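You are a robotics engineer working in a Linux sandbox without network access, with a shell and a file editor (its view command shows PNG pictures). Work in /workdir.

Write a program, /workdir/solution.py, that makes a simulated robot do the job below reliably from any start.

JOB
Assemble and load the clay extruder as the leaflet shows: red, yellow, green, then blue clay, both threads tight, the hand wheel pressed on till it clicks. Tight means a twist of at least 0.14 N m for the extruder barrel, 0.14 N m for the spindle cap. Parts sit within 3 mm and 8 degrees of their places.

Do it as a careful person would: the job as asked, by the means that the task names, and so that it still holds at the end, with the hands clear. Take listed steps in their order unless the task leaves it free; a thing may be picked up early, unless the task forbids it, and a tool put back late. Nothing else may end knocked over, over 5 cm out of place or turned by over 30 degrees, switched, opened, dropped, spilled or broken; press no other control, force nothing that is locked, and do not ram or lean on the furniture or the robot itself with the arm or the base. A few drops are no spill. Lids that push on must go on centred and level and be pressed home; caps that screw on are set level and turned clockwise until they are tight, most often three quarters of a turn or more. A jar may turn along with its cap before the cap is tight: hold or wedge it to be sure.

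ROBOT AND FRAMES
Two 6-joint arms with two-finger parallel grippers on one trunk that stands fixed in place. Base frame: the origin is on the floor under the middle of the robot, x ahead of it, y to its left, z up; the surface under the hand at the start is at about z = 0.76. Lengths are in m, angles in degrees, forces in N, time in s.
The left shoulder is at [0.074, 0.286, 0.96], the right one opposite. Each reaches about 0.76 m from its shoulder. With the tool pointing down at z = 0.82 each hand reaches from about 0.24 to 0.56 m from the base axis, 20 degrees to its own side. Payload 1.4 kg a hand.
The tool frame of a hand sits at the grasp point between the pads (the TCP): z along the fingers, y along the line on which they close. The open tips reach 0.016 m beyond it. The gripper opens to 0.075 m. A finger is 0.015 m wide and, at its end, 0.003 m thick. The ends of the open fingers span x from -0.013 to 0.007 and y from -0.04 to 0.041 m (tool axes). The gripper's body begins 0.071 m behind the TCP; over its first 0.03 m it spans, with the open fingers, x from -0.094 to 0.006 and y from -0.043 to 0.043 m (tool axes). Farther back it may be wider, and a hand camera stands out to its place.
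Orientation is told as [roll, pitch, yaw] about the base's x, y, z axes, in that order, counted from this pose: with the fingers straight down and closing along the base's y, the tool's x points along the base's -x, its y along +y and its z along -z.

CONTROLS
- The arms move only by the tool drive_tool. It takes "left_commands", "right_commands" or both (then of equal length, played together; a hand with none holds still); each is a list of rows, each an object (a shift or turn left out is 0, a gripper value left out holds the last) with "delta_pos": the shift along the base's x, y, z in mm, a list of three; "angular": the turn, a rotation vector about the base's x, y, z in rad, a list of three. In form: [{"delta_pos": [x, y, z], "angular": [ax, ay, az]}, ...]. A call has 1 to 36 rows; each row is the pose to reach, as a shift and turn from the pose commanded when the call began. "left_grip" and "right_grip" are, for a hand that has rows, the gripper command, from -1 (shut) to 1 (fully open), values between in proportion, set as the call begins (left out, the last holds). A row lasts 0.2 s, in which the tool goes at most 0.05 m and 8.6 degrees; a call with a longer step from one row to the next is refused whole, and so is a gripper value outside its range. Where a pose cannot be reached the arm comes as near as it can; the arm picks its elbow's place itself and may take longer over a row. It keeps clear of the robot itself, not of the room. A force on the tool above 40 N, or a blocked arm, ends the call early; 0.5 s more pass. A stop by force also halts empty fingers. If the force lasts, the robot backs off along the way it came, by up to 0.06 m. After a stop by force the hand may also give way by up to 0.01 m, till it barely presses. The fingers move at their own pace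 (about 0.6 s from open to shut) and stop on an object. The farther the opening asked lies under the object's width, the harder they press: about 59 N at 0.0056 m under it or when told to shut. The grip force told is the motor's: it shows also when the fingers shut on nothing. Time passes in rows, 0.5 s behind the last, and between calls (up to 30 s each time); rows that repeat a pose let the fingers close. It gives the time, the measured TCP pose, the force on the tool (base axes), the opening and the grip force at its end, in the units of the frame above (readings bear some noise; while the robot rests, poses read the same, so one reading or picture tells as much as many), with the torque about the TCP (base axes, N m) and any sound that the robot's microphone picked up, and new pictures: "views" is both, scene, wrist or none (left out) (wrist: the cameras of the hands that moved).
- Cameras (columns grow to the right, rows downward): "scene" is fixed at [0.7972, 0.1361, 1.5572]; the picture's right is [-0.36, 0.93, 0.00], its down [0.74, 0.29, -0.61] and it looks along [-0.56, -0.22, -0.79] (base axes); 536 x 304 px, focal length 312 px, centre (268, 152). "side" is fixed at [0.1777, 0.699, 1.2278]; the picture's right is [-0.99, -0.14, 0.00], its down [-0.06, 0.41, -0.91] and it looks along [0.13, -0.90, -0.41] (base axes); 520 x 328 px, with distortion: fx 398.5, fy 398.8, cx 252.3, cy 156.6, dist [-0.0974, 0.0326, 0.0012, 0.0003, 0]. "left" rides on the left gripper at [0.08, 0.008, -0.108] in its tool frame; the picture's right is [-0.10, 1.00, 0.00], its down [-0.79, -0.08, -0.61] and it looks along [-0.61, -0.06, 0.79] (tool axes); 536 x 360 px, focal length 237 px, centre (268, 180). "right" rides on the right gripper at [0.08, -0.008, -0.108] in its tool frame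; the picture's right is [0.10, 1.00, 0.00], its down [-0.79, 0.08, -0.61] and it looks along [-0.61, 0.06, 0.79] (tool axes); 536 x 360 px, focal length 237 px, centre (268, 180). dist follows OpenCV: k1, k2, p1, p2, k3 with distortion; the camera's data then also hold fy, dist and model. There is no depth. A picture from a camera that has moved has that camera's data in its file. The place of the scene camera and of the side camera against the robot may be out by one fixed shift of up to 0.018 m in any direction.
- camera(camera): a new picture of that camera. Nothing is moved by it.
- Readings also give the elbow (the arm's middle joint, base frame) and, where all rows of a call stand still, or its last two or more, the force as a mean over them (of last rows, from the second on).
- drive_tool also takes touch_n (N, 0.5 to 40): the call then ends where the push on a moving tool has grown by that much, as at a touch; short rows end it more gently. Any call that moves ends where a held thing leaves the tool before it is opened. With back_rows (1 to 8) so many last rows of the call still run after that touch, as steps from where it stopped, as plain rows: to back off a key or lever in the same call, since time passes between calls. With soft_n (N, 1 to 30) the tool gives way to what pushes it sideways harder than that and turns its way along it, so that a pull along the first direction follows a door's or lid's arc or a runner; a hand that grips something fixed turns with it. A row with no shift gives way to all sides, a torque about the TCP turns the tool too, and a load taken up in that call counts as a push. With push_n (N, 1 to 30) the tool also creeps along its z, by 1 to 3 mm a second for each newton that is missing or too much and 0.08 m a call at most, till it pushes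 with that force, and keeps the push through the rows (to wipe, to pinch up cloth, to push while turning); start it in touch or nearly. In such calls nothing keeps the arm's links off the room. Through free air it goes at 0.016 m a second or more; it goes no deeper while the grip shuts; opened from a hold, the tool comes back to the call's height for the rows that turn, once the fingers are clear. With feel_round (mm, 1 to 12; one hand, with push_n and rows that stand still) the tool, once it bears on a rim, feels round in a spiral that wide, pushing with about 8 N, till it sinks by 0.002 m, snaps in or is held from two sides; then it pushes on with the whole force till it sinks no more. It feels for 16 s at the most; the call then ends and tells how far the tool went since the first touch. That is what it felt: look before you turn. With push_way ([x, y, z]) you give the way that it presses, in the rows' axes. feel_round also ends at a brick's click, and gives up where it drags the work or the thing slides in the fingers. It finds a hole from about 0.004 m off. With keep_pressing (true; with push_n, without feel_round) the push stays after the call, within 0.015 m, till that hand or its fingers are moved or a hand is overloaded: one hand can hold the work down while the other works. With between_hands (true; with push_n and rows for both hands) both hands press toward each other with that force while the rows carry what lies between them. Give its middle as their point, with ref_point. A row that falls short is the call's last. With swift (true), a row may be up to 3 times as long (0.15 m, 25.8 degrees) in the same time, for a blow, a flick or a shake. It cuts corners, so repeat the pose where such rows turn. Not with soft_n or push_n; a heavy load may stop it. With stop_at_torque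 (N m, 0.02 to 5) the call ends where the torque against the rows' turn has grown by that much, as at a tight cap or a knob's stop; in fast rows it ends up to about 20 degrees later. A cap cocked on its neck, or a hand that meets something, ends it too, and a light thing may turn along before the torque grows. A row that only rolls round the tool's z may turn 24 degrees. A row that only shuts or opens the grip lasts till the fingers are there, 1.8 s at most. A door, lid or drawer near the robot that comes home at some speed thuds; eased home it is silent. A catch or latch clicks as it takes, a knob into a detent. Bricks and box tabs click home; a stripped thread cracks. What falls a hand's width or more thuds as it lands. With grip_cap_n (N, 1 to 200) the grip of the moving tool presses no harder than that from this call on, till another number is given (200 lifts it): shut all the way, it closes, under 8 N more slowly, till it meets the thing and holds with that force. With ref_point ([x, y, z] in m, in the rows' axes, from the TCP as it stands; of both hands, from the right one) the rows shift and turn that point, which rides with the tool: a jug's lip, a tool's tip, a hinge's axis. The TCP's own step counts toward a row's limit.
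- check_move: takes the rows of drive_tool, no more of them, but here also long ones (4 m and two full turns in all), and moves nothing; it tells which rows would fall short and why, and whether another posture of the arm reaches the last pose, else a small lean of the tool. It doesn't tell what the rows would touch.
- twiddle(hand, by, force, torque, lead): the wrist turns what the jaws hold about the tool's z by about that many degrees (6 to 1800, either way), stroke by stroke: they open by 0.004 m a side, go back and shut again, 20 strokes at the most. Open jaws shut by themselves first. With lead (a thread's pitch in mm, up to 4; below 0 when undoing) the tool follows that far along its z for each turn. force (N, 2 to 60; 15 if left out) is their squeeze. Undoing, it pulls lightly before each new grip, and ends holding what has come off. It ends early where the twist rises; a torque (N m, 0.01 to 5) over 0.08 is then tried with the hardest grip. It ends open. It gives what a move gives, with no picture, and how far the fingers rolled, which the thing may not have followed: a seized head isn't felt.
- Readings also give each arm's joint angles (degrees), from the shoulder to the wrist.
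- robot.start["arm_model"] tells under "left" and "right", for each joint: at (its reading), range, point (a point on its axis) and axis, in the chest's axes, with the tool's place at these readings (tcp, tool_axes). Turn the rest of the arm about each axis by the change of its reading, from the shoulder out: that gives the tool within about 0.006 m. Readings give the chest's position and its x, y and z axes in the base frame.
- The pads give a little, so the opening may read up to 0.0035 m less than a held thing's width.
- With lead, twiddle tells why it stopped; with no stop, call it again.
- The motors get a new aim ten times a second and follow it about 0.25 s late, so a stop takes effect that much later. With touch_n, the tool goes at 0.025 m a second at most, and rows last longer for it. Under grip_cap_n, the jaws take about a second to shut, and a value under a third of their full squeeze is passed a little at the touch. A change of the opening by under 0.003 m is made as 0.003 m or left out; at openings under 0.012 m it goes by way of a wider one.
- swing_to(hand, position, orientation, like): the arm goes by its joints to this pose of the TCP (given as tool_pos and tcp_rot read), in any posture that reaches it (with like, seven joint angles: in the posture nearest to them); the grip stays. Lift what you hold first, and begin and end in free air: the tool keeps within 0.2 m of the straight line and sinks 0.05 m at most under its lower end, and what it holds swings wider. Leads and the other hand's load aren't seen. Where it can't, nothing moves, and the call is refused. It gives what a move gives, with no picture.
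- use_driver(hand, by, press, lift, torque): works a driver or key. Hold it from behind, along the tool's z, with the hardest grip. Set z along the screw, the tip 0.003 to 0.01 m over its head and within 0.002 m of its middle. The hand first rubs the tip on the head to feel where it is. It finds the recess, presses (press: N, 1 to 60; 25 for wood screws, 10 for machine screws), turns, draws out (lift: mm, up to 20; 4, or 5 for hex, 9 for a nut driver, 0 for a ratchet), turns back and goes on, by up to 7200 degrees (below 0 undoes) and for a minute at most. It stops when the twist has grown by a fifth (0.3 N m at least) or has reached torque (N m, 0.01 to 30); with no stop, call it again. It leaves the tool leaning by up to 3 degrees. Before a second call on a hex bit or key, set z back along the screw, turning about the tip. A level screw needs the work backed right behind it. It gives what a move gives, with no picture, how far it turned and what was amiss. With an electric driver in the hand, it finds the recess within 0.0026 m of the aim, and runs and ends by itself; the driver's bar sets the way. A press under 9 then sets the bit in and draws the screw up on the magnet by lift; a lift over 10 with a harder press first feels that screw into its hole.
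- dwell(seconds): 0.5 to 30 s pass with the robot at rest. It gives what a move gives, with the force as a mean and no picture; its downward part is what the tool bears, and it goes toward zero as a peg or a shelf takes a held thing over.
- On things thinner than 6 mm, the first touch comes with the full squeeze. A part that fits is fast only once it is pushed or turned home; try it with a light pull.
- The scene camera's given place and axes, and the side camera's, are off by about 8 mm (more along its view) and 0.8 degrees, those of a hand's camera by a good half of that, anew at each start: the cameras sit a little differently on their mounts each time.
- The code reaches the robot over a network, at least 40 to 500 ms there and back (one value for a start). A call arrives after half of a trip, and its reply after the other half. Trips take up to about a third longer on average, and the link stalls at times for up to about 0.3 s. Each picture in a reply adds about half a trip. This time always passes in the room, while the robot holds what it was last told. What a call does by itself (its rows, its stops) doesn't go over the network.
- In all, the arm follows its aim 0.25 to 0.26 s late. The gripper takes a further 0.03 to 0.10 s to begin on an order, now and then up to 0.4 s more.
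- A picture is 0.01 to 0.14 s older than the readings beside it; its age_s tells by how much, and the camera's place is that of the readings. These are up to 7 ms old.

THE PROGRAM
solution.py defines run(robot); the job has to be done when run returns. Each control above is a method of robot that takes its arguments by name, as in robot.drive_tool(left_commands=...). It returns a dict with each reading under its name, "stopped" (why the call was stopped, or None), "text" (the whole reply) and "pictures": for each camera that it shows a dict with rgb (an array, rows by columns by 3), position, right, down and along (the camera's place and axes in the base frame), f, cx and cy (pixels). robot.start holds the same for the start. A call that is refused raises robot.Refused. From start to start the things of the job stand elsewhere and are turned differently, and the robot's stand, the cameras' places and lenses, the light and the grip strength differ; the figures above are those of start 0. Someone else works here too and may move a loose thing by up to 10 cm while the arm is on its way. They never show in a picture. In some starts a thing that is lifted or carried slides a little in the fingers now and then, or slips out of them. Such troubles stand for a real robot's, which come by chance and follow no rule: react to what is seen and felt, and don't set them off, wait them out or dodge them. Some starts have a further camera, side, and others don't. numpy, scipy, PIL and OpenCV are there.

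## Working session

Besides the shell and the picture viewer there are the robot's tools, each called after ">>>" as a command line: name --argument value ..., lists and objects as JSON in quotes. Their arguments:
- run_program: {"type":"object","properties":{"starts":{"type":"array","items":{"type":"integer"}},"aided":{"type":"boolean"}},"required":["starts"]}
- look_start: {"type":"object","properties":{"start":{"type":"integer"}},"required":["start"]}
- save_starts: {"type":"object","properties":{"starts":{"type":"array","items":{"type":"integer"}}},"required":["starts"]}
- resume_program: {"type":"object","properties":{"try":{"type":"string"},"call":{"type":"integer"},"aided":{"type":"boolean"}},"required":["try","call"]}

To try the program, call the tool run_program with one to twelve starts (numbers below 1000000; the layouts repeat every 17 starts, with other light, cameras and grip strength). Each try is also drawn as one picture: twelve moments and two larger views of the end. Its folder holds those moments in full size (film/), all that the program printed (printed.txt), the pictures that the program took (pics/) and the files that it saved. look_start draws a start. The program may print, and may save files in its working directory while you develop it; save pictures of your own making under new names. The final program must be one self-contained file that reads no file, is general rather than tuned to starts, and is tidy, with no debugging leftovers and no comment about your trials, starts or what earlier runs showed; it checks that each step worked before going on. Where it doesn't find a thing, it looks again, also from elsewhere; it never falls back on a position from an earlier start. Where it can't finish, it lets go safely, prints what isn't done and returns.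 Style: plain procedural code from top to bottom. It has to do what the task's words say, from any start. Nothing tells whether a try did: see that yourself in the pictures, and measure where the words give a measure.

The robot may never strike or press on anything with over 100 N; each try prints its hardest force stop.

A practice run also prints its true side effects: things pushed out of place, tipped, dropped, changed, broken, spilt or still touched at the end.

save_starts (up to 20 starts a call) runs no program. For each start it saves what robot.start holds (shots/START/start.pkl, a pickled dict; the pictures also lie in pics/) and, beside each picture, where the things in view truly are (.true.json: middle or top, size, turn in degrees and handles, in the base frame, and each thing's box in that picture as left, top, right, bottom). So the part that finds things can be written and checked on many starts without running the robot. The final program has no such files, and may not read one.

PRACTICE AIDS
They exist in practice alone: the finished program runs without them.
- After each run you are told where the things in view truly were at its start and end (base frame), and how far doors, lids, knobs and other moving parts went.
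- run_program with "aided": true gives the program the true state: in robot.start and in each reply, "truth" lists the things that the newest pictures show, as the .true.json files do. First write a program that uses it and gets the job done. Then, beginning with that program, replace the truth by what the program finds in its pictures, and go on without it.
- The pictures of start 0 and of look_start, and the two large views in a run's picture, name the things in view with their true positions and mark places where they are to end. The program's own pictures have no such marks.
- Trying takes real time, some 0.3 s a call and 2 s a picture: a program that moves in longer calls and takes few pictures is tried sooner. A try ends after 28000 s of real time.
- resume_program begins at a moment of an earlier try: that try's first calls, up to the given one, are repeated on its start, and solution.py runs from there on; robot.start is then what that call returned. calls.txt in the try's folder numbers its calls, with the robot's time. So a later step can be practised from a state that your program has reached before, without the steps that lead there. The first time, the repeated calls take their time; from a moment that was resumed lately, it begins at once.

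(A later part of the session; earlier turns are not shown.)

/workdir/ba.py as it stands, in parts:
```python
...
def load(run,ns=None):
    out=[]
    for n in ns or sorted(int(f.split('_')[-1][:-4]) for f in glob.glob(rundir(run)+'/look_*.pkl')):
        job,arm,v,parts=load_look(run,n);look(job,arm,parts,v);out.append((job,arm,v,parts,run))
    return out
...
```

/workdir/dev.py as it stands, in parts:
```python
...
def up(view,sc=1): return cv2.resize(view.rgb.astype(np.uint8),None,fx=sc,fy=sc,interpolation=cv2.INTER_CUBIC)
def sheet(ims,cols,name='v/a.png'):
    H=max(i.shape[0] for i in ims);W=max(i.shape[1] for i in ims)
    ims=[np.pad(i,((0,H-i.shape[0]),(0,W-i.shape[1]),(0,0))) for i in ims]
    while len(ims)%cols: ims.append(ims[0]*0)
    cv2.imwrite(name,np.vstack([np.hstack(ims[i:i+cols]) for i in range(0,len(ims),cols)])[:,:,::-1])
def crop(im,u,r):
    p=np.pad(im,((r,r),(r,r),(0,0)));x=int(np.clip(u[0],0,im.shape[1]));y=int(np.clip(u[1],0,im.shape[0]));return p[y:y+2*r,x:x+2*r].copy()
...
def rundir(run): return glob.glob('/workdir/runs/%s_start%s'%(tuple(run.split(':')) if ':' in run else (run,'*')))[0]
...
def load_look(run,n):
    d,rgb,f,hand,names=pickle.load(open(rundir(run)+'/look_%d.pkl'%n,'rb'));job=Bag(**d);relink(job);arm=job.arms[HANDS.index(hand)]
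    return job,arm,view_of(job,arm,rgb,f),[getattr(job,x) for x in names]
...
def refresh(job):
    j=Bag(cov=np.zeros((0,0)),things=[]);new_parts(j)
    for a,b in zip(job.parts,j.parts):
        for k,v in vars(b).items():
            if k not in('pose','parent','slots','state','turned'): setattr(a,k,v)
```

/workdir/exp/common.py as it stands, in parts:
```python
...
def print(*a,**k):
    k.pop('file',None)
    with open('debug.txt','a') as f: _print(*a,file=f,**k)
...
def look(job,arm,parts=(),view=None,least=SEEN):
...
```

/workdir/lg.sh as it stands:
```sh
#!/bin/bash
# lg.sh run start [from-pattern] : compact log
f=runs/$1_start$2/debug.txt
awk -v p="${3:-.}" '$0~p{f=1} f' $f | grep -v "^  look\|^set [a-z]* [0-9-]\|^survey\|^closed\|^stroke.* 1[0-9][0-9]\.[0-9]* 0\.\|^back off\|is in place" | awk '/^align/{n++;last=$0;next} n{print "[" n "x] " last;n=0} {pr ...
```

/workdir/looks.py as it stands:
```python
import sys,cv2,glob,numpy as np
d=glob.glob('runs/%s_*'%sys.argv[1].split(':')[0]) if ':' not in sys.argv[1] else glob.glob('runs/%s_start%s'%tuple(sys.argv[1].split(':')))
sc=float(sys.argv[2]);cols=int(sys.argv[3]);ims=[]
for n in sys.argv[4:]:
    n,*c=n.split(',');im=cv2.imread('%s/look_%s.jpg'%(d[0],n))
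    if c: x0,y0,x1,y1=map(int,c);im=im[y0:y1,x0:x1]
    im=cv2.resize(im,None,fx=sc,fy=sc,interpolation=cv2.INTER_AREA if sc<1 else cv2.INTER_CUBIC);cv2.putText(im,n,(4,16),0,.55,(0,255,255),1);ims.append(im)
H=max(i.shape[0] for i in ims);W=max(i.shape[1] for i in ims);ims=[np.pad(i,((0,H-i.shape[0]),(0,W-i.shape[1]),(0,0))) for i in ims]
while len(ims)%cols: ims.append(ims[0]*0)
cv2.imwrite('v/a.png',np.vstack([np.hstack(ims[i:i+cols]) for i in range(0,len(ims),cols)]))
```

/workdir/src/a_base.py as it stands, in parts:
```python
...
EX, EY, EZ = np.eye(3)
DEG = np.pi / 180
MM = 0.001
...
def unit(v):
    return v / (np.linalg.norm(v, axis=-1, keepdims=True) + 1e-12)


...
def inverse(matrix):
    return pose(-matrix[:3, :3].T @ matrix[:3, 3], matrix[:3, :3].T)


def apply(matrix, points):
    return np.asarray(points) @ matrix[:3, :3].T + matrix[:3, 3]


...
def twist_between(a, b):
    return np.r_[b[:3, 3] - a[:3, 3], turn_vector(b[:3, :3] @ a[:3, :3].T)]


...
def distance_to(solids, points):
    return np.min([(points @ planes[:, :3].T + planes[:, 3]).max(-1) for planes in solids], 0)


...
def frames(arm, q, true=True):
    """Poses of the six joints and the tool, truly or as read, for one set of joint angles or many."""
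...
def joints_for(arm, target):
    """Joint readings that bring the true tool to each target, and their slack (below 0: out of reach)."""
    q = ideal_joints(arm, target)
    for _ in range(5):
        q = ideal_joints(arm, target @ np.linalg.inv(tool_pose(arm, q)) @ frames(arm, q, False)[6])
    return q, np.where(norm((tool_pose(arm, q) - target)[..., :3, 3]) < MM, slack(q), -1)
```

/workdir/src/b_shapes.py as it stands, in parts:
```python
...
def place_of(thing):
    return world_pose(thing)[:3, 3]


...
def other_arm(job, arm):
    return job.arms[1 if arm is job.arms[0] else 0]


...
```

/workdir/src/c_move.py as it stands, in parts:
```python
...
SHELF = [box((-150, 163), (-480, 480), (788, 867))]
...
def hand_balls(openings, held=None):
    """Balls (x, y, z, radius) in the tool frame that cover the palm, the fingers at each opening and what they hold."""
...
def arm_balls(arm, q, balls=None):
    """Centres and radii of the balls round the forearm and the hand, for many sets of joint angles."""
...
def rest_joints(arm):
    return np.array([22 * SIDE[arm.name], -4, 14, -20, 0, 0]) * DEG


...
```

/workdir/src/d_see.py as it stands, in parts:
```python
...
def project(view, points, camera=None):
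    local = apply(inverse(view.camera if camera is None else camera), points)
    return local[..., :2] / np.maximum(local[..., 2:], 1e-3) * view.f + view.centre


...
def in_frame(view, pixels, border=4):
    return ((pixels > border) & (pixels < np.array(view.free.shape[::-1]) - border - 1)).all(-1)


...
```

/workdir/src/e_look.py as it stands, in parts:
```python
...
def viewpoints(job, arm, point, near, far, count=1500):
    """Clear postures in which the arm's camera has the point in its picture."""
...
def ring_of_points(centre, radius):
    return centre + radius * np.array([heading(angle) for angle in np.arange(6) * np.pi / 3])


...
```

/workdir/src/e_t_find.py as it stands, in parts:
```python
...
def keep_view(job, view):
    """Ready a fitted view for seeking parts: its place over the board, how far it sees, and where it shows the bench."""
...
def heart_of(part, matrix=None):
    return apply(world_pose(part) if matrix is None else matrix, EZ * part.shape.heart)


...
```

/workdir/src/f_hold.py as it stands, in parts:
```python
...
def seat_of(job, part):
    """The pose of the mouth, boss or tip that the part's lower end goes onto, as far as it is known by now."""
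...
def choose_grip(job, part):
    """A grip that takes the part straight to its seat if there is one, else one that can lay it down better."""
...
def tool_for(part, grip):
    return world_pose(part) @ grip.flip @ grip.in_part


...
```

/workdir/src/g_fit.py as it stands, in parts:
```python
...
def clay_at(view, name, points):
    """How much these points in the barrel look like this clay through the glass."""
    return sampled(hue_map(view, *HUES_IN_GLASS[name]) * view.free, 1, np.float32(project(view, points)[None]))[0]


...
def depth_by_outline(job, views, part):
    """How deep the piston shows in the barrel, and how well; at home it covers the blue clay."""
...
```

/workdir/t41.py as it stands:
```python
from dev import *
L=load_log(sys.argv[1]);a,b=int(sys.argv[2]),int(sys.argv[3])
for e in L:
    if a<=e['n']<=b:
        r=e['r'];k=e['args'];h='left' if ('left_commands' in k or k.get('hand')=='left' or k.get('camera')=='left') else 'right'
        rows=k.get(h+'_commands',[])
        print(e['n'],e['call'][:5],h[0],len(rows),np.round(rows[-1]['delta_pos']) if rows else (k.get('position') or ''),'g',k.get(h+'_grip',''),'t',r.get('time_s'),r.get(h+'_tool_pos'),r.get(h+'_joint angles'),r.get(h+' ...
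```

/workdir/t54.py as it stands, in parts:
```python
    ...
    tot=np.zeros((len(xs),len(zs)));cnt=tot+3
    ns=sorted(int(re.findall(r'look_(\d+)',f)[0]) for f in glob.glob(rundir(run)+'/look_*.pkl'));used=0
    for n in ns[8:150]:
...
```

```bash
cd /workdir && ./lg.sh 040 5; echo; ./lg.sh 040 12; echo;  ./lg.sh 040 9 | grep -B8 -A8 "thud"; echo; ./lg.sh 040 4 | head -12; grep "^depth" runs/040_start4/debug.txt runs/040_start14/debug.txt -h | tr '\n' ';'
```

```text
board left [0.4  0.04 0.77] [0.91 0.83]
== checkpoint 24 mount die loose t=46
close blue 0.56 [-1.03 -1.64 -0.01] 0.44
close die 0.32 [-1.16 -0.81  0.01] 179.51
close piston 0.23 [-0.4  -0.47  0.07] 179.56
grip die left 0 0.73 0.33
!! TROUBLE 30 t=85 die the die is not where it was ['mount', 'fetch', 'pick']
die: the die is not where it was
== checkpoint 33 mount die loose t=94
close blue 0.58 [ 0.4   0.9  -0.04] 0.21
close die 0.51 [ 1.48  0.75 -0.03] 0.32
close piston 0.29 [ 0.68  0.11 -0.06] 0.11
grip die left 0 0.92 0.33
!! TROUBLE 39 t=111 die the die is not where it was ['mount', 'fetch', 'pick']
die: the die is not where it was
== checkpoint 42 mount die loose t=118
close blue 0.62 [0.93 0.54 0.02] 179.65
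close die 0.54 [0.44 0.27 0.02] 179.58
close piston 0.3 [0.3  0.24 0.02] 0.22
grip die left 0 0.72 0.33

board left [0.44 0.01 0.77] [0.88 0.82]
== checkpoint 24 mount die loose t=39
close green 0.53 [ 0.08 -0.26  0.03] 179.84
close blue 0.5 [-0.01 -0.09 -0.02] 179.72
close die 0.46 [ 0.01 -0.38  0.01] 149.69
grip die left 65 0.19 0.55
  REACH 32 row 8 (row 8: the arm would meet the robot's body; short by 0.035 m and 3.0 degrees)
!! TROUBLE 32 t=84 die the left arm was stopped: row 8 (row 8: the arm would meet the robot's body; short by 0.035 m and 3.0 degrees) ['mount', 'fetch', 'pick', 'slide', 
die: the left arm was stopped: row 8 (row 8: the arm would meet the robot's body; short by 0.035 m and 3.0 degrees)
== checkpoint 37 mount die loose t=97
close green 0.03 [-12.95 116.59  -5.38] 120.72
close blue 0.54 [ 0.07 -0.16  0.01] 0.34
close die 0.55 [-1.75 -1.54  0.45] 30.27
grip die left 65 0.26 0.55
  REACH 45 row 6 (row 6: the arm would meet the robot's body; short by 0.014 m and 1.0 degrees)
!! TROUBLE 45 t=118 die the left arm was stopped: row 6 (row 6: the arm would meet the robot's body; short by 0.014 m and 1.0 degrees) ['mount', 'fetch', 'pick', 'slide',
die: the left arm was stopped: row 6 (row 6: the arm would meet the robot's body; short by 0.014 m and 1.0 degrees)
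== checkpoint 50 mount die loose t=133
close green 0.54 [-0.05 -0.21 -0.  ] 0.15
close blue 0.64 [-0.06 -0.1  -0.01] 179.71
close die 0.45 [-0.12 -0.2   0.38] 29.5
grip die left 65 -0.07 0.55
  REACH 58 row 5 (row 5: the arm would meet the robot's body; short by 0.003 m and 0.0 degrees)
!! TROUBLE 58 t=151 die the left arm was stopped: row 5 (row 5: the arm would meet the robot's body; short by 0.003 m and 0.0 degrees) ['mount', 'fetch', 'pick', 'slide',
die: the left arm was stopped: row 5 (row 5: the arm would meet the robot's body; short by 0.003 m and 0.0 degrees)
== checkpoint 63 mount die loose t=165
close green 0.54 [ 0.29 -0.77 -0.02] 0.06
close blue 0.59 [0.23 0.2  0.01] 0.34
close die 0.43 [-0.05 -0.37  0.1 ] 150.49
grip die left 65 0.1 0.55
  REACH 71 row 5 (row 5: the arm would meet the robot's body; short by 0.013 m and 2.0 degrees)
!! TROUBLE 71 t=191 die the left arm was stopped: row 5 (row 5: the arm would meet the robot's body; short by 0.013 m and 2.0 degrees) ['mount', 'fetch', 'pick', 'slide',
die: the left arm was stopped: row 5 (row 5: the arm would meet the robot's body; short by 0.013 m and 2.0 degrees)
== checkpoint 76 mount die loose t=205
close green 0.53 [-0.08  0.89  0.05] 179.62

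depth die 4.65 5.5 0.71
== checkpoint 68 mount barrel loose t=168
close barrel 0.23 [0.45 0.18 0.12] 96.72
grip barrel left 65 1.71 0.59
pick barrel 0 [-0.07 -0.89 -0.66]
[4x] align barrel 7.93 [0.03 0.15 0.  ] 0.36
set in barrel 6.88 [ 0.26 -0.58  6.88]
turning left 40 51
  TEXT ['heard: thud']
stroke 1030.45 8.93 0.13 [-6.3  0.   5.9] 26.6
stroke 1039.68 9.23 0.12 [-6.5  1.1  6.3] 26.6
stroke 1047.84 8.16 0.11 [ 2.5 -4.7  8.1] 26.6
stroke 1057.01 9.17 0.12 [ 3.2 -4.7  6.7] 26.6
stroke 1065.68 8.67 0.12 [ 3.3 -4.5  6.3] 26.6
stroke 1074.61 8.93 0.19 [ 3.2 -5.7  6.3] 26.6
stroke 1084.36 9.75 0.28 [ 5.1 -5.4  6.2] 26.6
stroke 1092.85 8.49 0.35 [ 4.2 -5.9  7.2] 26.6

board left [ 0.43 -0.09  0.77] [0.16 0.41]
board left [ 0.56 -0.07  0.77] [0.9  0.88]
== checkpoint 24 mount die loose t=49
close green 0.48 [-2.37 -2.58  0.02] 179.86
close barrel 0.17 [-0.31 -0.46  0.12] 95.04
close die 0.56 [-0.58 -1.21  0.02] 179.85
grip die right 35 1.67 0.89
pick die 2 [0.26 0.13 0.72]
!! TROUBLE 41 t=109 die the fingers closed to 0 mm, not on the die ['mount', 'fetch', 'pick', 'close_on']
die: the fingers closed to 0 mm, not on the die
== checkpoint 46 mount die loose t=124
close green 0.44 [0.99 2.21 0.06] 0.48
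depth die 5.86 5.5 0.68;depth barrel 13.26 13.3 0.74;depth red 85.0 88.6 1.11;depth yellow 69.0 70.6 1.4;depth green 51.0 52.6 1.11;depth blue 35.0 34.6 1.3;depth piston 16.5 16.6 0.41;depth piston 16.5 16.6 0.53;depth piston 16.5 16.6 0.43;depth piston 16.5 16.6 0.8;depth piston 16.5 16.6 0.89;depth cap 11.92 12.0 0.76;depth wheel 10.76 10.0 0.79;depth die 4.64 5.5 0.64;depth barrel 13.49 13.3 0.4;depth barrel 13.14 13.3 0.81;depth barrel 13.15 13.3 0.78;depth red 84.0 88.6 1.29;depth yellow 68.0 70.6 1.33;depth green 50.0 52.6 1.3;depth blue 35.0 34.6 1.12;depth piston 16.5 16.6 0.69;depth cap 12.13 12.0 0.73;depth wheel 10.75 10.0 0.83;
```

```bash
cd /workdir && grep -n "  look" runs/040_start5/debug.txt | sed -n '10,14p' | cut -c1-200; grep "  look" runs/040_start4/debug.txt | sed -n '12,17p' | cut -c1-200;  grep "  look 17[3-7]" runs/040_start14/debug.txt | cut -c1-200; sed -n '/turning left 40 51/,/thud/p' runs/040_start9/debug.txt | head -20 | cut -c1-160; python looks.py 040:5 0.5 3 30 39; cp v/a.png /tmp/a1.png;  python looks.py 040:4 0.5 3 30 32 46;  cp v/a.png /tmp/a2.png; python looks.py 040:14 0.5 3 175 177; python - <<'EOF'
import cv2,numpy as np
cv2.imwrite('/workdir/v/a.png',np.vstack([cv2.imread(f) for f in ('/tmp/a1.png','/tmp/a2.png','/workdir/v/a.png')]))
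EOF
```

```text
11:  look 24 right {'mat': 0.95, 'stand': 0.84} [-4.2  0.5 -3.1 -0.8  0.5  0.2] [] 0.1s
22:  look 25 left {'mat': 0.94, 'stand': 0.0} [-1.3 -0.8 -0.7 -0.3  0.1  0.1] [] 0.8s
23:  look 27 left {'mat': 0.94, 'stand': 0.71} [ 1.3 -1.6  0.8  0.2 -0.6 -0.1] [] 0.1s
28:  look 30 left {'mat': 0.96, 'stand': 0.0, 'die': 0.0} [ 1.3 -0.8  0.3 -0.2 -0.   0.2] [array([0.1, 0.1, 0. ])] 1.3s
31:  look 33 left {'mat': 0.96, 'stand': 0.92} [-1.3 -0.3 -0.1  0.   0.2 -0.2] [] 0.1s
  look 28 left {'mat': 0.94, 'stand': 0.89} [-2.3 -1.6 -0.   0.1 -0.4  0.1] [] 0.1s
  look 30 right {'mat': 0.95, 'stand': 0.85, 'die': 0.63} [ 0.1 -0.6  0.4 -0.4 -0.2  0.1] [array([-0.3, -0.3, -0.1])] 1.3s
  look 32 right {'mat': 0.89, 'stand': 0.79, 'die': 0.79} [ 0.3  0.1 -0.1 -0.1 -0.  -0.1] [array([-0.1,  0.1,  0.1])] 0.1s
  look 46 left {'mat': 0.92, 'stand': 0.89} [ 0.1  0.8  1.5  0.2 -0.2  0.1] [] 0.1s
  look 48 left {'mat': 0.9, 'stand': 0.86} [-0.1  1.2 -0.1  0.2  0.1  0.2] [] 0.1s
  look 50 left {'mat': 0.94, 'stand': 0.82} [ 1.1 -1.7 -0.9 -0.2  0.1  0. ] [] 0.1s
  look 175 left {'mat': 0.96, 'stand': 0.0, 'barrel': 0.0} [ 0.1 -0.4  0.1 -0.1 -0.2  0.1] [array([-0.3,  0.2,  0. ])] 1.2s
  look 177 right {'mat': 0.9, 'stand': 0.91, 'barrel': 0.8} [-0.1 -0.7 -0.3 -0.2  0.1 -0.1] [array([ 0.7,  0. , -0. ])] 0.1s
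turning left 40 51
  look 113 left {'mat': 0.95, 'stand': 0.94, 'barrel': 0.83} [-0.6  0.1 -0.3  0.   0.2  0. ] [] 0.1s
closed barrel 27.0 31.6 3
stroke 149.2 149.2 0.12 [-7.8 -0.4  1.7] 27.4
closed barrel 27.4 29.9 6
stroke 298.81 149.61 0.1 [-8.4  0.9  2.3] 27.4
  TEXT ['heard: thud']
```

View /workdir/v/a.png

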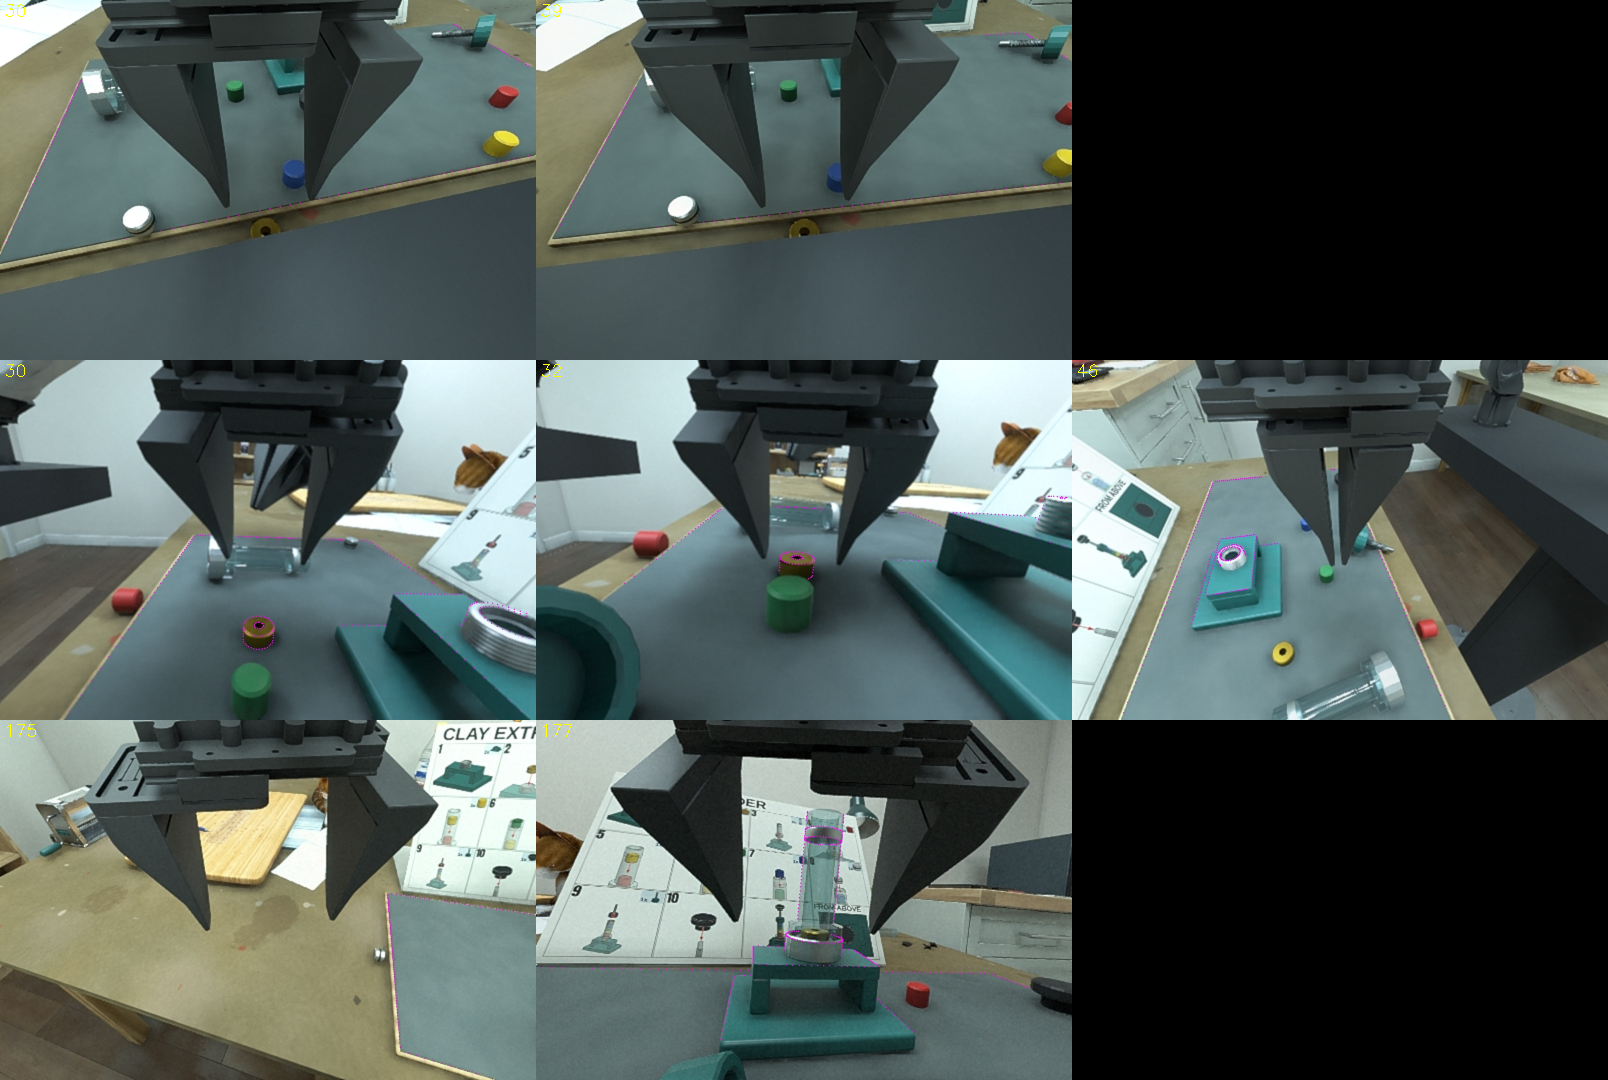

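```bash
cd /workdir && ./lg.sh 040 4 | sed -n '11,17p'; python t41.py 040:4 31 41 | cut -c1-200; python t41.py 040:14 172 176 | cut -c1-200; grep -n "" runs/040_start12/calls.txt | sed -n '30,33p' | cut -c1-250; cat > t63.py <<'EOF'
from dev import *
for n in (30,43,56,69):
    try: job,arm,view,parts=load_look('040:12',n)
    except Exception as e: print(n,'no');continue
    refresh(job);look(job,arm,parts,view);p=job.die;g=choose_grip(job,p);t=tool_for(p,g);q=joints_for(g.arm,t)[0]
    c,r=arm_balls(g.arm,q,hand_balls(g.opening));d=distance_to(SHELF,apply(inverse(job.trunk),c))[0]-r;i=np.argsort(d)[:3]
    print(n,place_of(p),g.lean,g.merit,'z',t[:3,2],'x',t[:3,0],(q/DEG).round(),[(k-5,round(d[k]/MM,1),c[0,k].round(3)) for k in i])
    rd=frames(g.arm,q+g.arm.sag,False)[6];print('   read',rd[:3,3],'true',t[:3,3],(twist_between(t,rd)[3:]/DEG).round(1))
EOF
python t63.py; ls runs/040_start9 | grep -v "^look\|^ck"; ls runs/040_start9 | grep "look_1[0-9][0-9].jpg" | tr '\n' ' '
```

```text
== checkpoint 46 mount die loose t=124
close green 0.44 [0.99 2.21 0.06] 0.48
close barrel 0.19 [-0.39  1.04 -0.12] 94.81
close die 0.49 [53.04 45.85  0.01] 0.04
close green 0.5 [-0.28 -0.93 -0.04] 0.23
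close barrel 0.13 [-0.53  0.59  0.12] 95.04
close die 0.61 [ 0.32 -0.02 -0.  ] 0.03
31 drive r 9 [ -0.   2. -55.] g  t 95.0 [0.4706, 0.0256, 0.7991] [33.7, 46.8, 0.0, 84.8, 19.8, 64.5, -46.7] [0.9, -1.2, 1.2] 0.0439  
32 camer r 0  g  t None None None None None  
33 drive r 2 [-1. -0.  1.] g  t 96.4 [0.4667, 0.0239, 0.7975] [33.7, 46.8, 0.0, 84.8, 20.9, 64.3, -46.6] [-1.4, -0.2, 0.7] 0.0439  
34 drive r 2 [-0. -0.  0.] g  t 97.5 [0.4692, 0.026, 0.7991] [33.8, 46.8, 0.0, 84.8, 20.0, 64.2, -46.6] [1.0, -1.2, 0.2] 0.0439  
35 drive r 6 [-0. -0. 22.] g  t 99.4 [0.4672, 0.0235, 0.8126] [33.7, 45.7, 0.0, 83.1, 24.3, 64.2, -47.2] [-4.3, -2.6, -1.7] 0.0439  
36 drive r 6 [  1.   1. -21.] g  t 101.3 [0.4718, 0.0261, 0.7979] [33.6, 47.7, 0.0, 83.1, 21.5, 64.2, -46.9] [2.0, 1.0, -0.7] 0.0439  
37 drive r 2 [-1. -1.  1.] g  t 102.3 [0.4693, 0.0251, 0.7975] [33.6, 47.7, 0.0, 83.1, 22.1, 63.8, -46.9] [0.4, -0.4, -0.6] 0.0439  
38 drive r 6 [-0. -0. 23.] g  t 104.2 [0.4684, 0.025, 0.8209] [33.8, 44.8, 0.0, 82.8, 24.9, 64.4, -47.3] [1.3, 1.3, -0.4] 0.0439  
39 drive r 6 [ -0.   0. -26.] g  t 106.1 [0.4684, 0.0254, 0.7944] [33.8, 47.6, 0.0, 84.4, 20.5, 64.4, -46.7] [-0.1, 0.6, -1.1] 0.0439  
40 drive r 6 [-0. -0. -0.] g -1.0 t 107.9 [0.4685, 0.0254, 0.7944] [33.8, 47.6, 0.0, 84.4, 20.5, 64.4, -46.7] [2.2, 1.0, -0.2] 0.0115  
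41 drive r 3 [ 0. -0.  0.] g -1.0 t 109.2 [0.4688, 0.025, 0.7944] [33.8, 47.5, 0.0, 84.4, 20.5, 64.4, -46.7] [2.8, 2.0, -0.8] 0.0  
172 drive r 2 [27.  5. 44.] g  t 458.1 [0.5228, -0.0435, 0.8815] [38.8, 50.1, 0.0, 61.2, 51.2, 135.2, 65.7] [-1.0, 0.2, 0.2] 0.0273  
173 drive r 1 [ 2. -0.  2.] g 1.0 t 459.4 [0.5233, -0.0442, 0.8816] [38.7, 50.1, 0.0, 61.1, 51.2, 135.2, 65.7] [-3.5, -3.2, 0.2] 0.075  
174 drive r 7 [-53.  29.   2.] g  t 461.9 [0.4674, -0.0155, 0.8773] [45.8, 47.6, 0.0, 66.3, 56.6, 137.4, 75.0] [3.7, 6.1, 0.2] 0.075  
175 camer l 0  g  t None None None None None  
176 drive r 8 [  1.  -7. -26.] g  t 466.9 [0.4715, -0.0214, 0.853] [43.7, 37.4, 0.0, 91.8, 22.3, 130.9, 50.9] [-0.6, -0.9, -0.4] 0.075  
30 no
43 no
56 no
69 no
debug.txt
pics
printed.txt
solution.py
look_100.jpg look_102.jpg look_103.jpg look_107.jpg look_108.jpg look_113.jpg look_174.jpg look_176.jpg look_178.jpg look_180.jpg look_182.jpg look_184.jpg look_190.jpg look_191.jpg look_194.jpg look_195.jpg grep: runs/040_start12/calls.txt: No such file or directory
```

```bash
cd /workdir && ls runs/040_start12 | grep pkl | tr '\n' ' '; sed -i 's/(30,43,56,69)/(31,44,57,70)/' t63.py; python t63.py; python - <<'EOF'
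from dev import *
job,arm,view,parts=load_look('040:14',175);refresh(job)
pt=heart_of(job.barrel)
for k in range(4): print(len(viewpoints(job,arm,pt,.13,.25)),end=' ')
o=other_arm(job,arm);print(place_of(o),pt);o.q=rest_joints(o)
print(len(viewpoints(job,arm,pt,.13,.25)))
EOF
python looks.py 040:9 0.5 3 108 113 174 176 178 180
```

```text
ck_24.pkl ck_37.pkl ck_50.pkl ck_63.pkl ck_76.pkl look_11.pkl look_13.pkl look_16.pkl look_18.pkl look_20.pkl look_22.pkl look_24.pkl look_26.pkl look_28.pkl look_31.pkl look_37.pkl look_39.pkl look_41.pkl look_44.pkl look_5.pkl look_50.pkl look_52.pkl look_54.pkl look_57.pkl look_63.pkl look_65.pkl look_67.pkl look_7.pkl look_70.pkl look_76.pkl look_78.pkl look_80.pkl look_9.pkl 31 [ 0.2195 -0.18    0.7696] -45 1.3274119951582994 z [-0.0658  0.0016 -0.9978] x [-0.9962 -0.0573  0.0656] [ 30.  15.  50. -60.   4. -27.] [(np.int64(14), np.float64(14.4), array([ 0.142, -0.185,  0.901])), (np.int64(15), np.float64(35.3), array([ 0.173, -0.183,  0.912])), (np.int64(16), np.float64(36.4), array([ 0.203, -0.182,  0.915]))]
   read [ 0.2103 -0.1752  0.7863] true [ 0.2168 -0.1802  0.7842] [ 1.7  1.8 -0.2]
44 [ 0.2188 -0.1803  0.7697] -35 0.9653402203730242 z [ 0.0488  0.0183 -0.9986] x [-0.9988 -0.0005 -0.0489] [ 31.   8.  56. -66.   2. -32.] [(np.int64(14), np.float64(5.3), array([ 0.127, -0.183,  0.892])), (np.int64(15), np.float64(29.8), array([ 0.157, -0.183,  0.907])), (np.int64(16), np.float64(34.3), array([ 0.187, -0.183,  0.913]))]
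   read [ 0.2102 -0.1753  0.7863] true [ 0.2153 -0.1806  0.7845] [ 2.   1.5 -0.2]
57 [ 0.219  -0.1799  0.77  ] 65 -0.1983168055087125 z [-0.4661 -0.1284 -0.8754] x [ 0.8812  0.0215 -0.4723] [ -67.   63.  -38.  -20.  -26. -109.] [(np.int64(40), np.float64(7.4), array([ 0.186, -0.137,  0.875])), (np.int64(4), np.float64(9.6), array([ 0.196, -0.145,  0.894])), (np.int64(9), np.float64(11.8), array([ 0.175, -0.134,  0.889]))]
   read [ 0.2191 -0.1685  0.7849] true [ 0.2196 -0.1784  0.7837] [ 3.6 -1.4  1.6]
70 [ 0.2192 -0.1799  0.7699] -35 0.8449381608853326 z [ 0.0573 -0.0001 -0.9984] x [-0.9982 -0.0164 -0.0573] [ 33.   8.  56. -66.   1. -32.] [(np.int64(14), np.float64(4.8), array([ 0.126, -0.181,  0.892])), (np.int64(15), np.float64(29.5), array([ 0.157, -0.181,  0.907])), (np.int64(16), np.float64(34.2), array([ 0.186, -0.18 ,  0.913]))]
   read [ 0.21   -0.1749  0.7869] true [ 0.2156 -0.1799  0.7847] [ 1.9  1.7 -0. ]
0 0 0 0 [ 0.4654 -0.0055  0.8804] [ 0.5218 -0.0351  0.8225]
86
```

View /workdir/v/a.png

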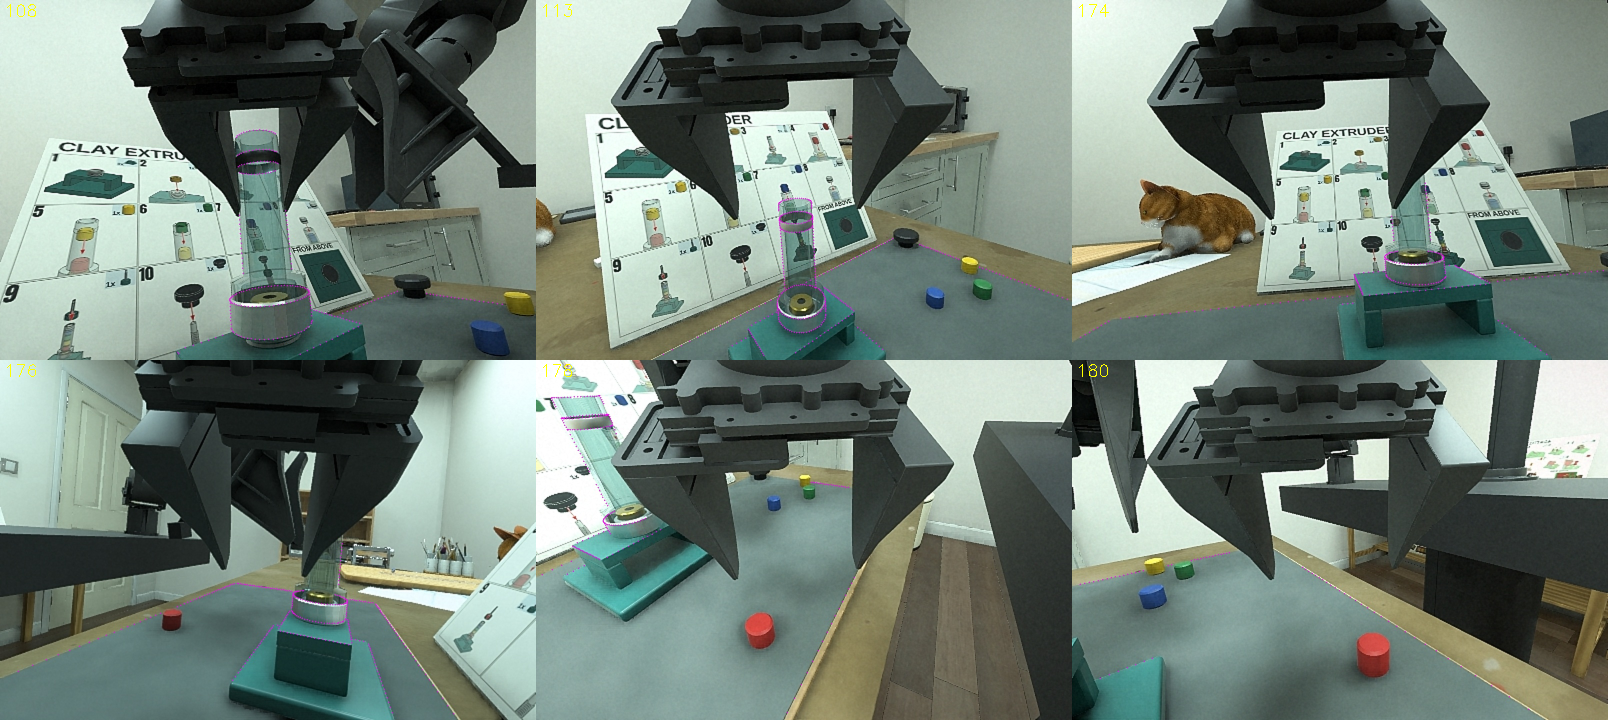

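```bash
cd /workdir && grep "^survey\|^close\|^grip\|TROUBLE\|thud" runs/040_start9/debug.txt | cut -c1-110; python - <<'EOF'
import json,glob
seen={}
for f in sorted(glob.glob('/workdir/shots/9/pics/*.true.json')):
    for t in json.load(open(f))['things']: seen[(t['name'],tuple(t['centre']))]=1
print(list(seen))
EOF
grep -l thud runs/*/debug.txt
```

```text
survey cap 0.36 [ 287.78 -111.2   780.82] 111.08
survey piston 0.3 [435.2  344.4  776.07] 0.45
survey wheel 0.35 [ 543.92 -206.69  782.06] 0.28
survey green 0.63 [ 408.65 -161.61  777.98] 179.51
survey blue 0.59 [ 436.64 -101.35  777.97] 0.4
survey red 0.57 [318.37  84.82 777.91] 179.95
survey barrel 0.22 [302.63 336.23 786.05] 96.88
survey die 0.33 [260.85  98.22 765.58] 179.59
survey yellow 0.42 [ 440.64 -206.25  777.96] 0.35
close red 0.53 [-0.86  0.64  0.06] 179.58
close die 0.64 [ 0.54 -0.02 -0.  ] 0.4
grip die right 30 0.11 0.93
closed die 20.7 21.0 6
close barrel 0.23 [0.45 0.18 0.12] 96.72
grip barrel left 65 1.71 0.59
closed barrel 26.6 32.7 6
closed barrel 27.0 31.6 3
closed barrel 27.4 29.9 6
  TEXT ['heard: thud']
closed barrel 27.4 30.2 6
closed barrel 27.4 30.6 6
closed barrel 27.0 31.8 3
closed barrel 27.0 31.6 3
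closed barrel 27.0 31.6 3
closed barrel 26.6 31.2 6
close red 0.61 [ 0.83 -0.38 -0.05] 179.9
grip red left 25 1.8 1.0
closed red 18.5 8.0 6
close green 0.59 [ 0.49  0.82 -0.02] 0.35
close blue 0.04 [ -5.65 115.83   9.52] 103.38
close wheel 0.11 [-18.99   6.37   4.5 ] 57.05
close yellow 0.54 [0.36 0.59 0.01] 0.4
grip yellow right 40 1.75 0.83
closed yellow 18.5 9.7 6
close green 0.63 [-0.36 -0.79  0.02] 179.51
close blue 0.58 [-0.4   0.28  0.  ] 0.4
grip green right 40 1.9 0.83
closed green 18.9 10.1 6
close blue 0.6 [ 0.02 -0.22 -0.01] 179.66
grip blue left 25 1.76 1.0
closed blue 18.9 11.1 6
close piston 0.3 [-0.06 -0.07 -0.02] 0.34
grip piston left 25 1.96 1.0
closed piston 18.5 16.0 3
close cap 0.16 [127.53  95.5   19.1 ] 143.15
close cap 0.16 [10.31 34.01 15.66] 118.12
grip cap right -65 0.91 -9
!! TROUBLE 366 t=979 cap the cap is not where it was ['mount', 'fetch', 'pick']
[('brass die', (0.258, 0.096, 0.765)), ('clay pellet', (0.315, 0.082, 0.778)), ('clay pellet', (0.431, -0.212, 0.778)), ('clay pellet', (0.4, -0.167, 0.778)), ('clay pellet', (0.429, -0.107, 0.778)), ('piston', (0.438, 0.338, 0.776)), ('extruder barrel', (0.305, 0.333, 0.786)), ('spindle cap', (0.28, -0.113, 0.78)), ('hand wheel', (0.535, -0.215, 0.782)), ('extruder board', (0.42, 0.06, 0.764)), ('extruder stand', (0.47, 0.06, 0.799)), ('extruder leaflet', (0.697, 0.004, 0.893))]
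runs/036_start10/debug.txt
runs/040_start9/debug.txt
```

```bash
cd /workdir && cat > t64.py <<'EOF'
from dev import *
import re
run=sys.argv[1];pt=np.array(eval(sys.argv[2]));ims=[]
ns=sorted(int(re.findall(r'look_(\d+)',f)[0]) for f in glob.glob(rundir(run)+'/look_*.pkl'))
for n in ns:
    if not int(sys.argv[3])<=n<=int(sys.argv[4]): continue
    job,arm,view,parts=load_look(run,n);L=apply(inverse(view.camera),pt);u=project(view,pt)
    if L[2]>.03 and in_frame(view,u,10) and view.free[int(u[1]),int(u[0])]:
        r=int(np.clip(.07/L[2]*237,30,110));im=cv2.resize(crop(up(view),u,r)[::-1,::-1],(200,200),interpolation=cv2.INTER_CUBIC);cv2.putText(im,str(n),(4,16),0,.55,(255,255,0),1);ims.append(im)
sheet(ims[::1+len(ims)//25],8)
EOF
python t64.py 040:9 "[.288,-.111,.78]" 5 370; grep -B6 -A2 thud runs/036_start10/debug.txt | cut -c1-150
```

```text
  look 183 left {'mat': 0.86, 'stand': 0.84} [-1.3 -1.4 -1.4 -0.   0.2 -0.4] [] 0.1s
  look 185 right {'mat': 0.88, 'stand': 0.74} [-0.5  0.3 -0.6  0.   0.2 -0.1] [] 0.1s
depth barrel -3.0 0.01 14.0 0.0
!! TROUBLE 185 t=378 barrel the barrel does not show in its place []
barrel: the barrel does not show in its place
barrel: the left arm did not get where it was sent
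  TEXT ['heard: thud']
  TEXT ['heard: thud']
  look 191 left {'mat': 0.97, 'stand': 0.07} [ 0.8  0.7  0.3  0.1 -0.1  0.2] [] 0.8s
  look 193 right {'mat': 0.95, 'stand': 0.06} [ 0.1 -0.2 -0.1 -0.1 -0.  -0.1] [] 0.6s
```

View /workdir/v/a.png

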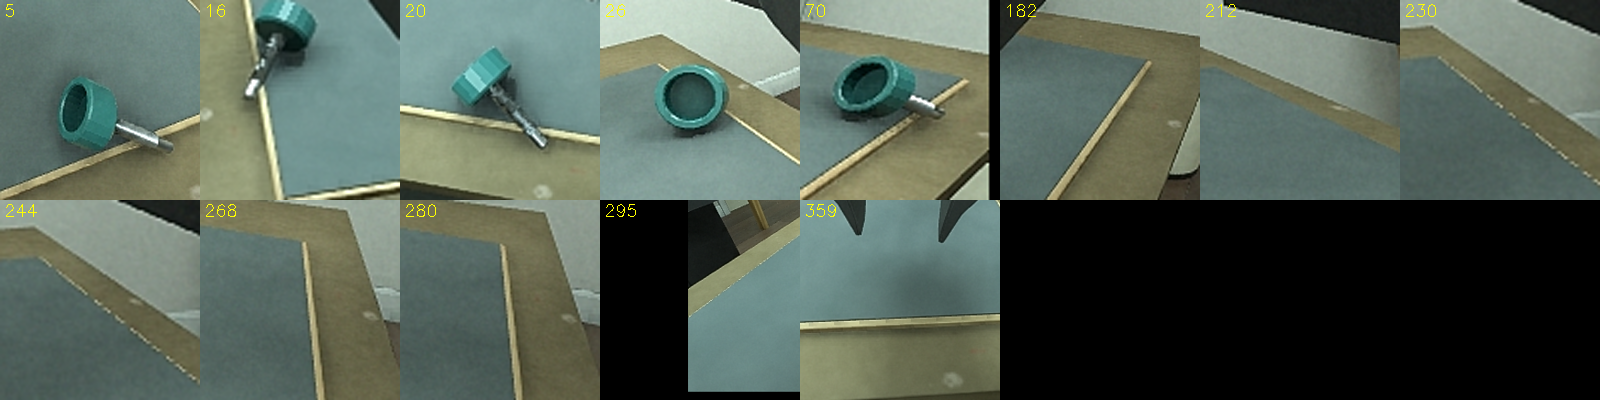

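```bash
cd /workdir && cat > solution.py <<'EOF'
import numpy as np
def run(robot):
    last={}
    f=open('debug.txt','w')
    for i in range(40):
        r=robot.camera(camera='scene');t=robot.dwell(seconds=20)
        seen={}
        for k,th in enumerate(r['truth']):
            n=th['name'];n+=str(sum(x.startswith(n) for x in seen));seen[n]=np.array(th['centre'])
            if n in last and np.abs(seen[n]-last[n]).max()<.0015: continue
            if n in last or i==0 and n.startswith(('spindle','extruder barrel')): print(t['time_s'],n,th['centre'],th.get('tilt'),th.get('yaw'),file=f,flush=True)
            last[n]=seen[n]
        if t.get('heard'): print(t['time_s'],t['heard'],file=f,flush=True)
EOF
```

```text
(no output)
```

>>> run_program --starts '[9,26,5]' --aided true

```text
start 9: the program ran to its end; ended at 853 s after 80 calls; force stops 0; side effects: none; picture: runs/041_start9/film.png
truly, at the start (base frame, m): brass die middle [0.258, 0.096, 0.765], turned 103.0 degrees; clay pellet middle [0.315, 0.082, 0.778], turned 132.0 degrees; clay pellet middle [0.431, -0.212, 0.778], turned 166.0 degrees; clay pellet middle [0.4, -0.167, 0.778], turned 119.0 degrees; clay pellet middle [0.429, -0.107, 0.778], turned 50.0 degrees; piston middle [0.438, 0.338, 0.776], turned -11.0 degrees; extruder barrel middle [0.305, 0.333, 0.786], turned -22.0 degrees; spindle cap middle [0.28, -0.113, 0.78], turned -160.0 degrees; hand wheel middle [0.535, -0.215, 0.782], turned 142.0 degrees; extruder board middle [0.42, 0.06, 0.764], turned -90.0 degrees; extruder stand middle [0.47, 0.06, 0.799], turned -90.0 degrees; extruder leaflet middle [0.697, 0.004, 0.893], turned -94.0 degrees
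truly, at the end (base frame, m): brass die middle [0.258, 0.096, 0.765], turned 103.0 degrees; clay pellet middle [0.315, 0.082, 0.778], turned 132.0 degrees; clay pellet middle [0.431, -0.212, 0.778], turned 166.0 degrees; clay pellet middle [0.4, -0.167, 0.778], turned 119.0 degrees; clay pellet middle [0.429, -0.107, 0.778], turned 50.0 degrees; piston middle [0.438, 0.338, 0.776], turned -11.0 degrees; extruder barrel middle [0.305, 0.333, 0.786], turned -22.0 degrees; spindle cap middle [0.28, -0.113, 0.78], turned -160.0 degrees; hand wheel middle [0.535, -0.215, 0.782], turned 142.0 degrees; extruder board middle [0.42, 0.06, 0.764], turned -90.0 degrees; extruder stand middle [0.47, 0.06, 0.799], turned -90.0 degrees; extruder leaflet middle [0.697, 0.004, 0.893], turned -94.0 degrees

start 26: the program ran to its end; ended at 828 s after 80 calls; force stops 0; side effects: none; picture: runs/041_start26/film.png
truly, at the start (base frame, m): brass die middle [0.258, 0.096, 0.765], turned 103.0 degrees; clay pellet middle [0.315, 0.082, 0.778], turned 132.0 degrees; clay pellet middle [0.431, -0.212, 0.778], turned 166.0 degrees; clay pellet middle [0.4, -0.167, 0.778], turned 119.0 degrees; clay pellet middle [0.429, -0.107, 0.778], turned 50.0 degrees; piston middle [0.438, 0.338, 0.776], turned -11.0 degrees; extruder barrel middle [0.305, 0.333, 0.786], turned -22.0 degrees; spindle cap middle [0.28, -0.113, 0.78], turned -160.0 degrees; hand wheel middle [0.535, -0.215, 0.782], turned 142.0 degrees; extruder board middle [0.42, 0.06, 0.764], turned -90.0 degrees; extruder stand middle [0.47, 0.06, 0.799], turned -90.0 degrees
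truly, at the end (base frame, m): brass die middle [0.258, 0.096, 0.765], turned 103.0 degrees; clay pellet middle [0.315, 0.082, 0.778], turned 132.0 degrees; clay pellet middle [0.431, -0.212, 0.778], turned 166.0 degrees; clay pellet middle [0.4, -0.167, 0.778], turned 119.0 degrees; clay pellet middle [0.429, -0.107, 0.778], turned 50.0 degrees; piston middle [0.438, 0.338, 0.776], turned -11.0 degrees; extruder barrel middle [0.305, 0.333, 0.786], turned -22.0 degrees; spindle cap middle [0.28, -0.113, 0.78], turned -160.0 degrees; hand wheel middle [0.535, -0.215, 0.782], turned 142.0 degrees; extruder board middle [0.42, 0.06, 0.764], turned -90.0 degrees; extruder stand middle [0.47, 0.06, 0.799], turned -90.0 degrees

start 5: the program ran to its end; ended at 828 s after 80 calls; force stops 0; side effects: none; picture: runs/041_start5/film.png
truly, at the start (base frame, m): brass die middle [0.205, 0.122, 0.765], turned 2.0 degrees; clay pellet middle [0.299, -0.172, 0.778], turned -32.0 degrees; clay pellet middle [0.237, -0.108, 0.778], turned -19.0 degrees; clay pellet middle [0.377, 0.118, 0.778], turned -18.0 degrees; clay pellet middle [0.246, 0.088, 0.778], turned 82.0 degrees; piston middle [0.231, 0.21, 0.776], turned 71.0 degrees; extruder barrel middle [0.391, 0.209, 0.788], turned -81.0 degrees; spindle cap middle [0.447, -0.233, 0.783], turned 42.0 degrees; hand wheel middle [0.327, 0.036, 0.782], turned -155.0 degrees; extruder board middle [0.37, 0.01, 0.764], turned -90.0 degrees; extruder stand middle [0.42, 0.01, 0.799], turned -90.0 degrees; extruder leaflet middle [0.642, -0.006, 0.893], turned -89.0 degrees
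truly, at the end (base frame, m): brass die middle [0.205, 0.122, 0.765], turned 2.0 degrees; clay pellet middle [0.299, -0.172, 0.778], turned -32.0 degrees; clay pellet middle [0.237, -0.108, 0.778], turned -19.0 degrees; clay pellet middle [0.377, 0.118, 0.778], turned -18.0 degrees; clay pellet middle [0.246, 0.088, 0.778], turned 82.0 degrees; piston middle [0.231, 0.21, 0.776], turned 71.0 degrees; extruder barrel middle [0.391, 0.209, 0.788], turned -81.0 degrees; spindle cap middle [0.447, -0.233, 0.783], turned 42.0 degrees; hand wheel middle [0.327, 0.036, 0.782], turned -155.0 degrees; extruder board middle [0.37, 0.01, 0.764], turned -90.0 degrees; extruder stand middle [0.42, 0.01, 0.799], turned -90.0 degrees; extruder leaflet middle [0.642, -0.006, 0.893], turned -89.0 degrees
```

```bash
cd /workdir && for s in 9 26 5; do echo "## $s"; head -30 runs/041_start$s/debug.txt; done
```

```text
## 9
21.2 extruder barrel0 [0.305, 0.333, 0.786] 96 -22.0
21.2 spindle cap0 [0.28, -0.113, 0.78] 112 -160.0
## 26
20.7 extruder barrel0 [0.305, 0.333, 0.786] 96 -22.0
20.7 spindle cap0 [0.28, -0.113, 0.78] 112 -160.0
## 5
20.7 extruder barrel0 [0.391, 0.209, 0.788] 95 -81.0
20.7 spindle cap0 [0.447, -0.233, 0.783] 107 42.0
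```

```bash
cd /workdir && cat > t60.py <<'EOF'
from dev import *
import re,os
ims=[]
for run in ('040:4','040:14','040:3','040:7','040:16','040:9'):
    T=open(rundir(run)+'/debug.txt').read().split('\n');looks=[];sel=[]
    for l in T:
        if l.startswith('  look'): looks.append(int(l.split()[1]))
        if l.startswith('depth piston'): sel+=looks[-2:]
    out=[]
    for n in sel[:6]:
        job,arm,view,parts=load_look(run,n);refresh(job);v=keep_view(job,look(job,arm,parts,view));v.bench=v.free
        clay = ring_of_points(apply(seat_of(job, job.piston), -EZ * job.piston.home), 4 * MM);c=clay_at(v,'blue',clay)
        d,s=depth_by_outline(job,[v],job.piston)
        out.append('%d el%.2f bare %.2f d%.0f m%.2f'%(n,unit(v.camera[:3,3]-clay[0])[2],c.mean(),d/MM,s+c.mean()))
        ims.append(crop(up(v,3),project(v,clay.mean(0))*3,90)[::-1,::-1])
    print(run,out)
sheet(ims,8)
EOF
python t60.py
```

```text
040:4 ['433 el0.52 bare 0.16 d17 m1.07', '435 el0.48 bare 0.78 d16 m1.42', '441 el0.44 bare 0.32 d16 m0.79', '443 el0.36 bare 0.02 d16 m0.95', '538 el0.44 bare 0.31 d18 m0.73', '540 el0.38 bare 0.10 d16 m0.77']
040:14 ['435 el0.54 bare 0.00 d17 m0.61', '436 el0.35 bare 0.01 d16 m0.84']
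040:3 ['364 el0.37 bare 0.00 d16 m0.97', '366 el0.65 bare 0.08 d18 m1.29']
040:7 ['359 el0.69 bare 0.00 d18 m1.24', '361 el0.44 bare 0.00 d16 m1.34']
040:16 ['345 el0.54 bare 0.04 d16 m1.14', '347 el0.53 bare 0.00 d17 m1.29']
040:9 ['353 el0.60 bare 0.00 d18 m1.27', '355 el0.45 bare 0.00 d16 m1.36']
```

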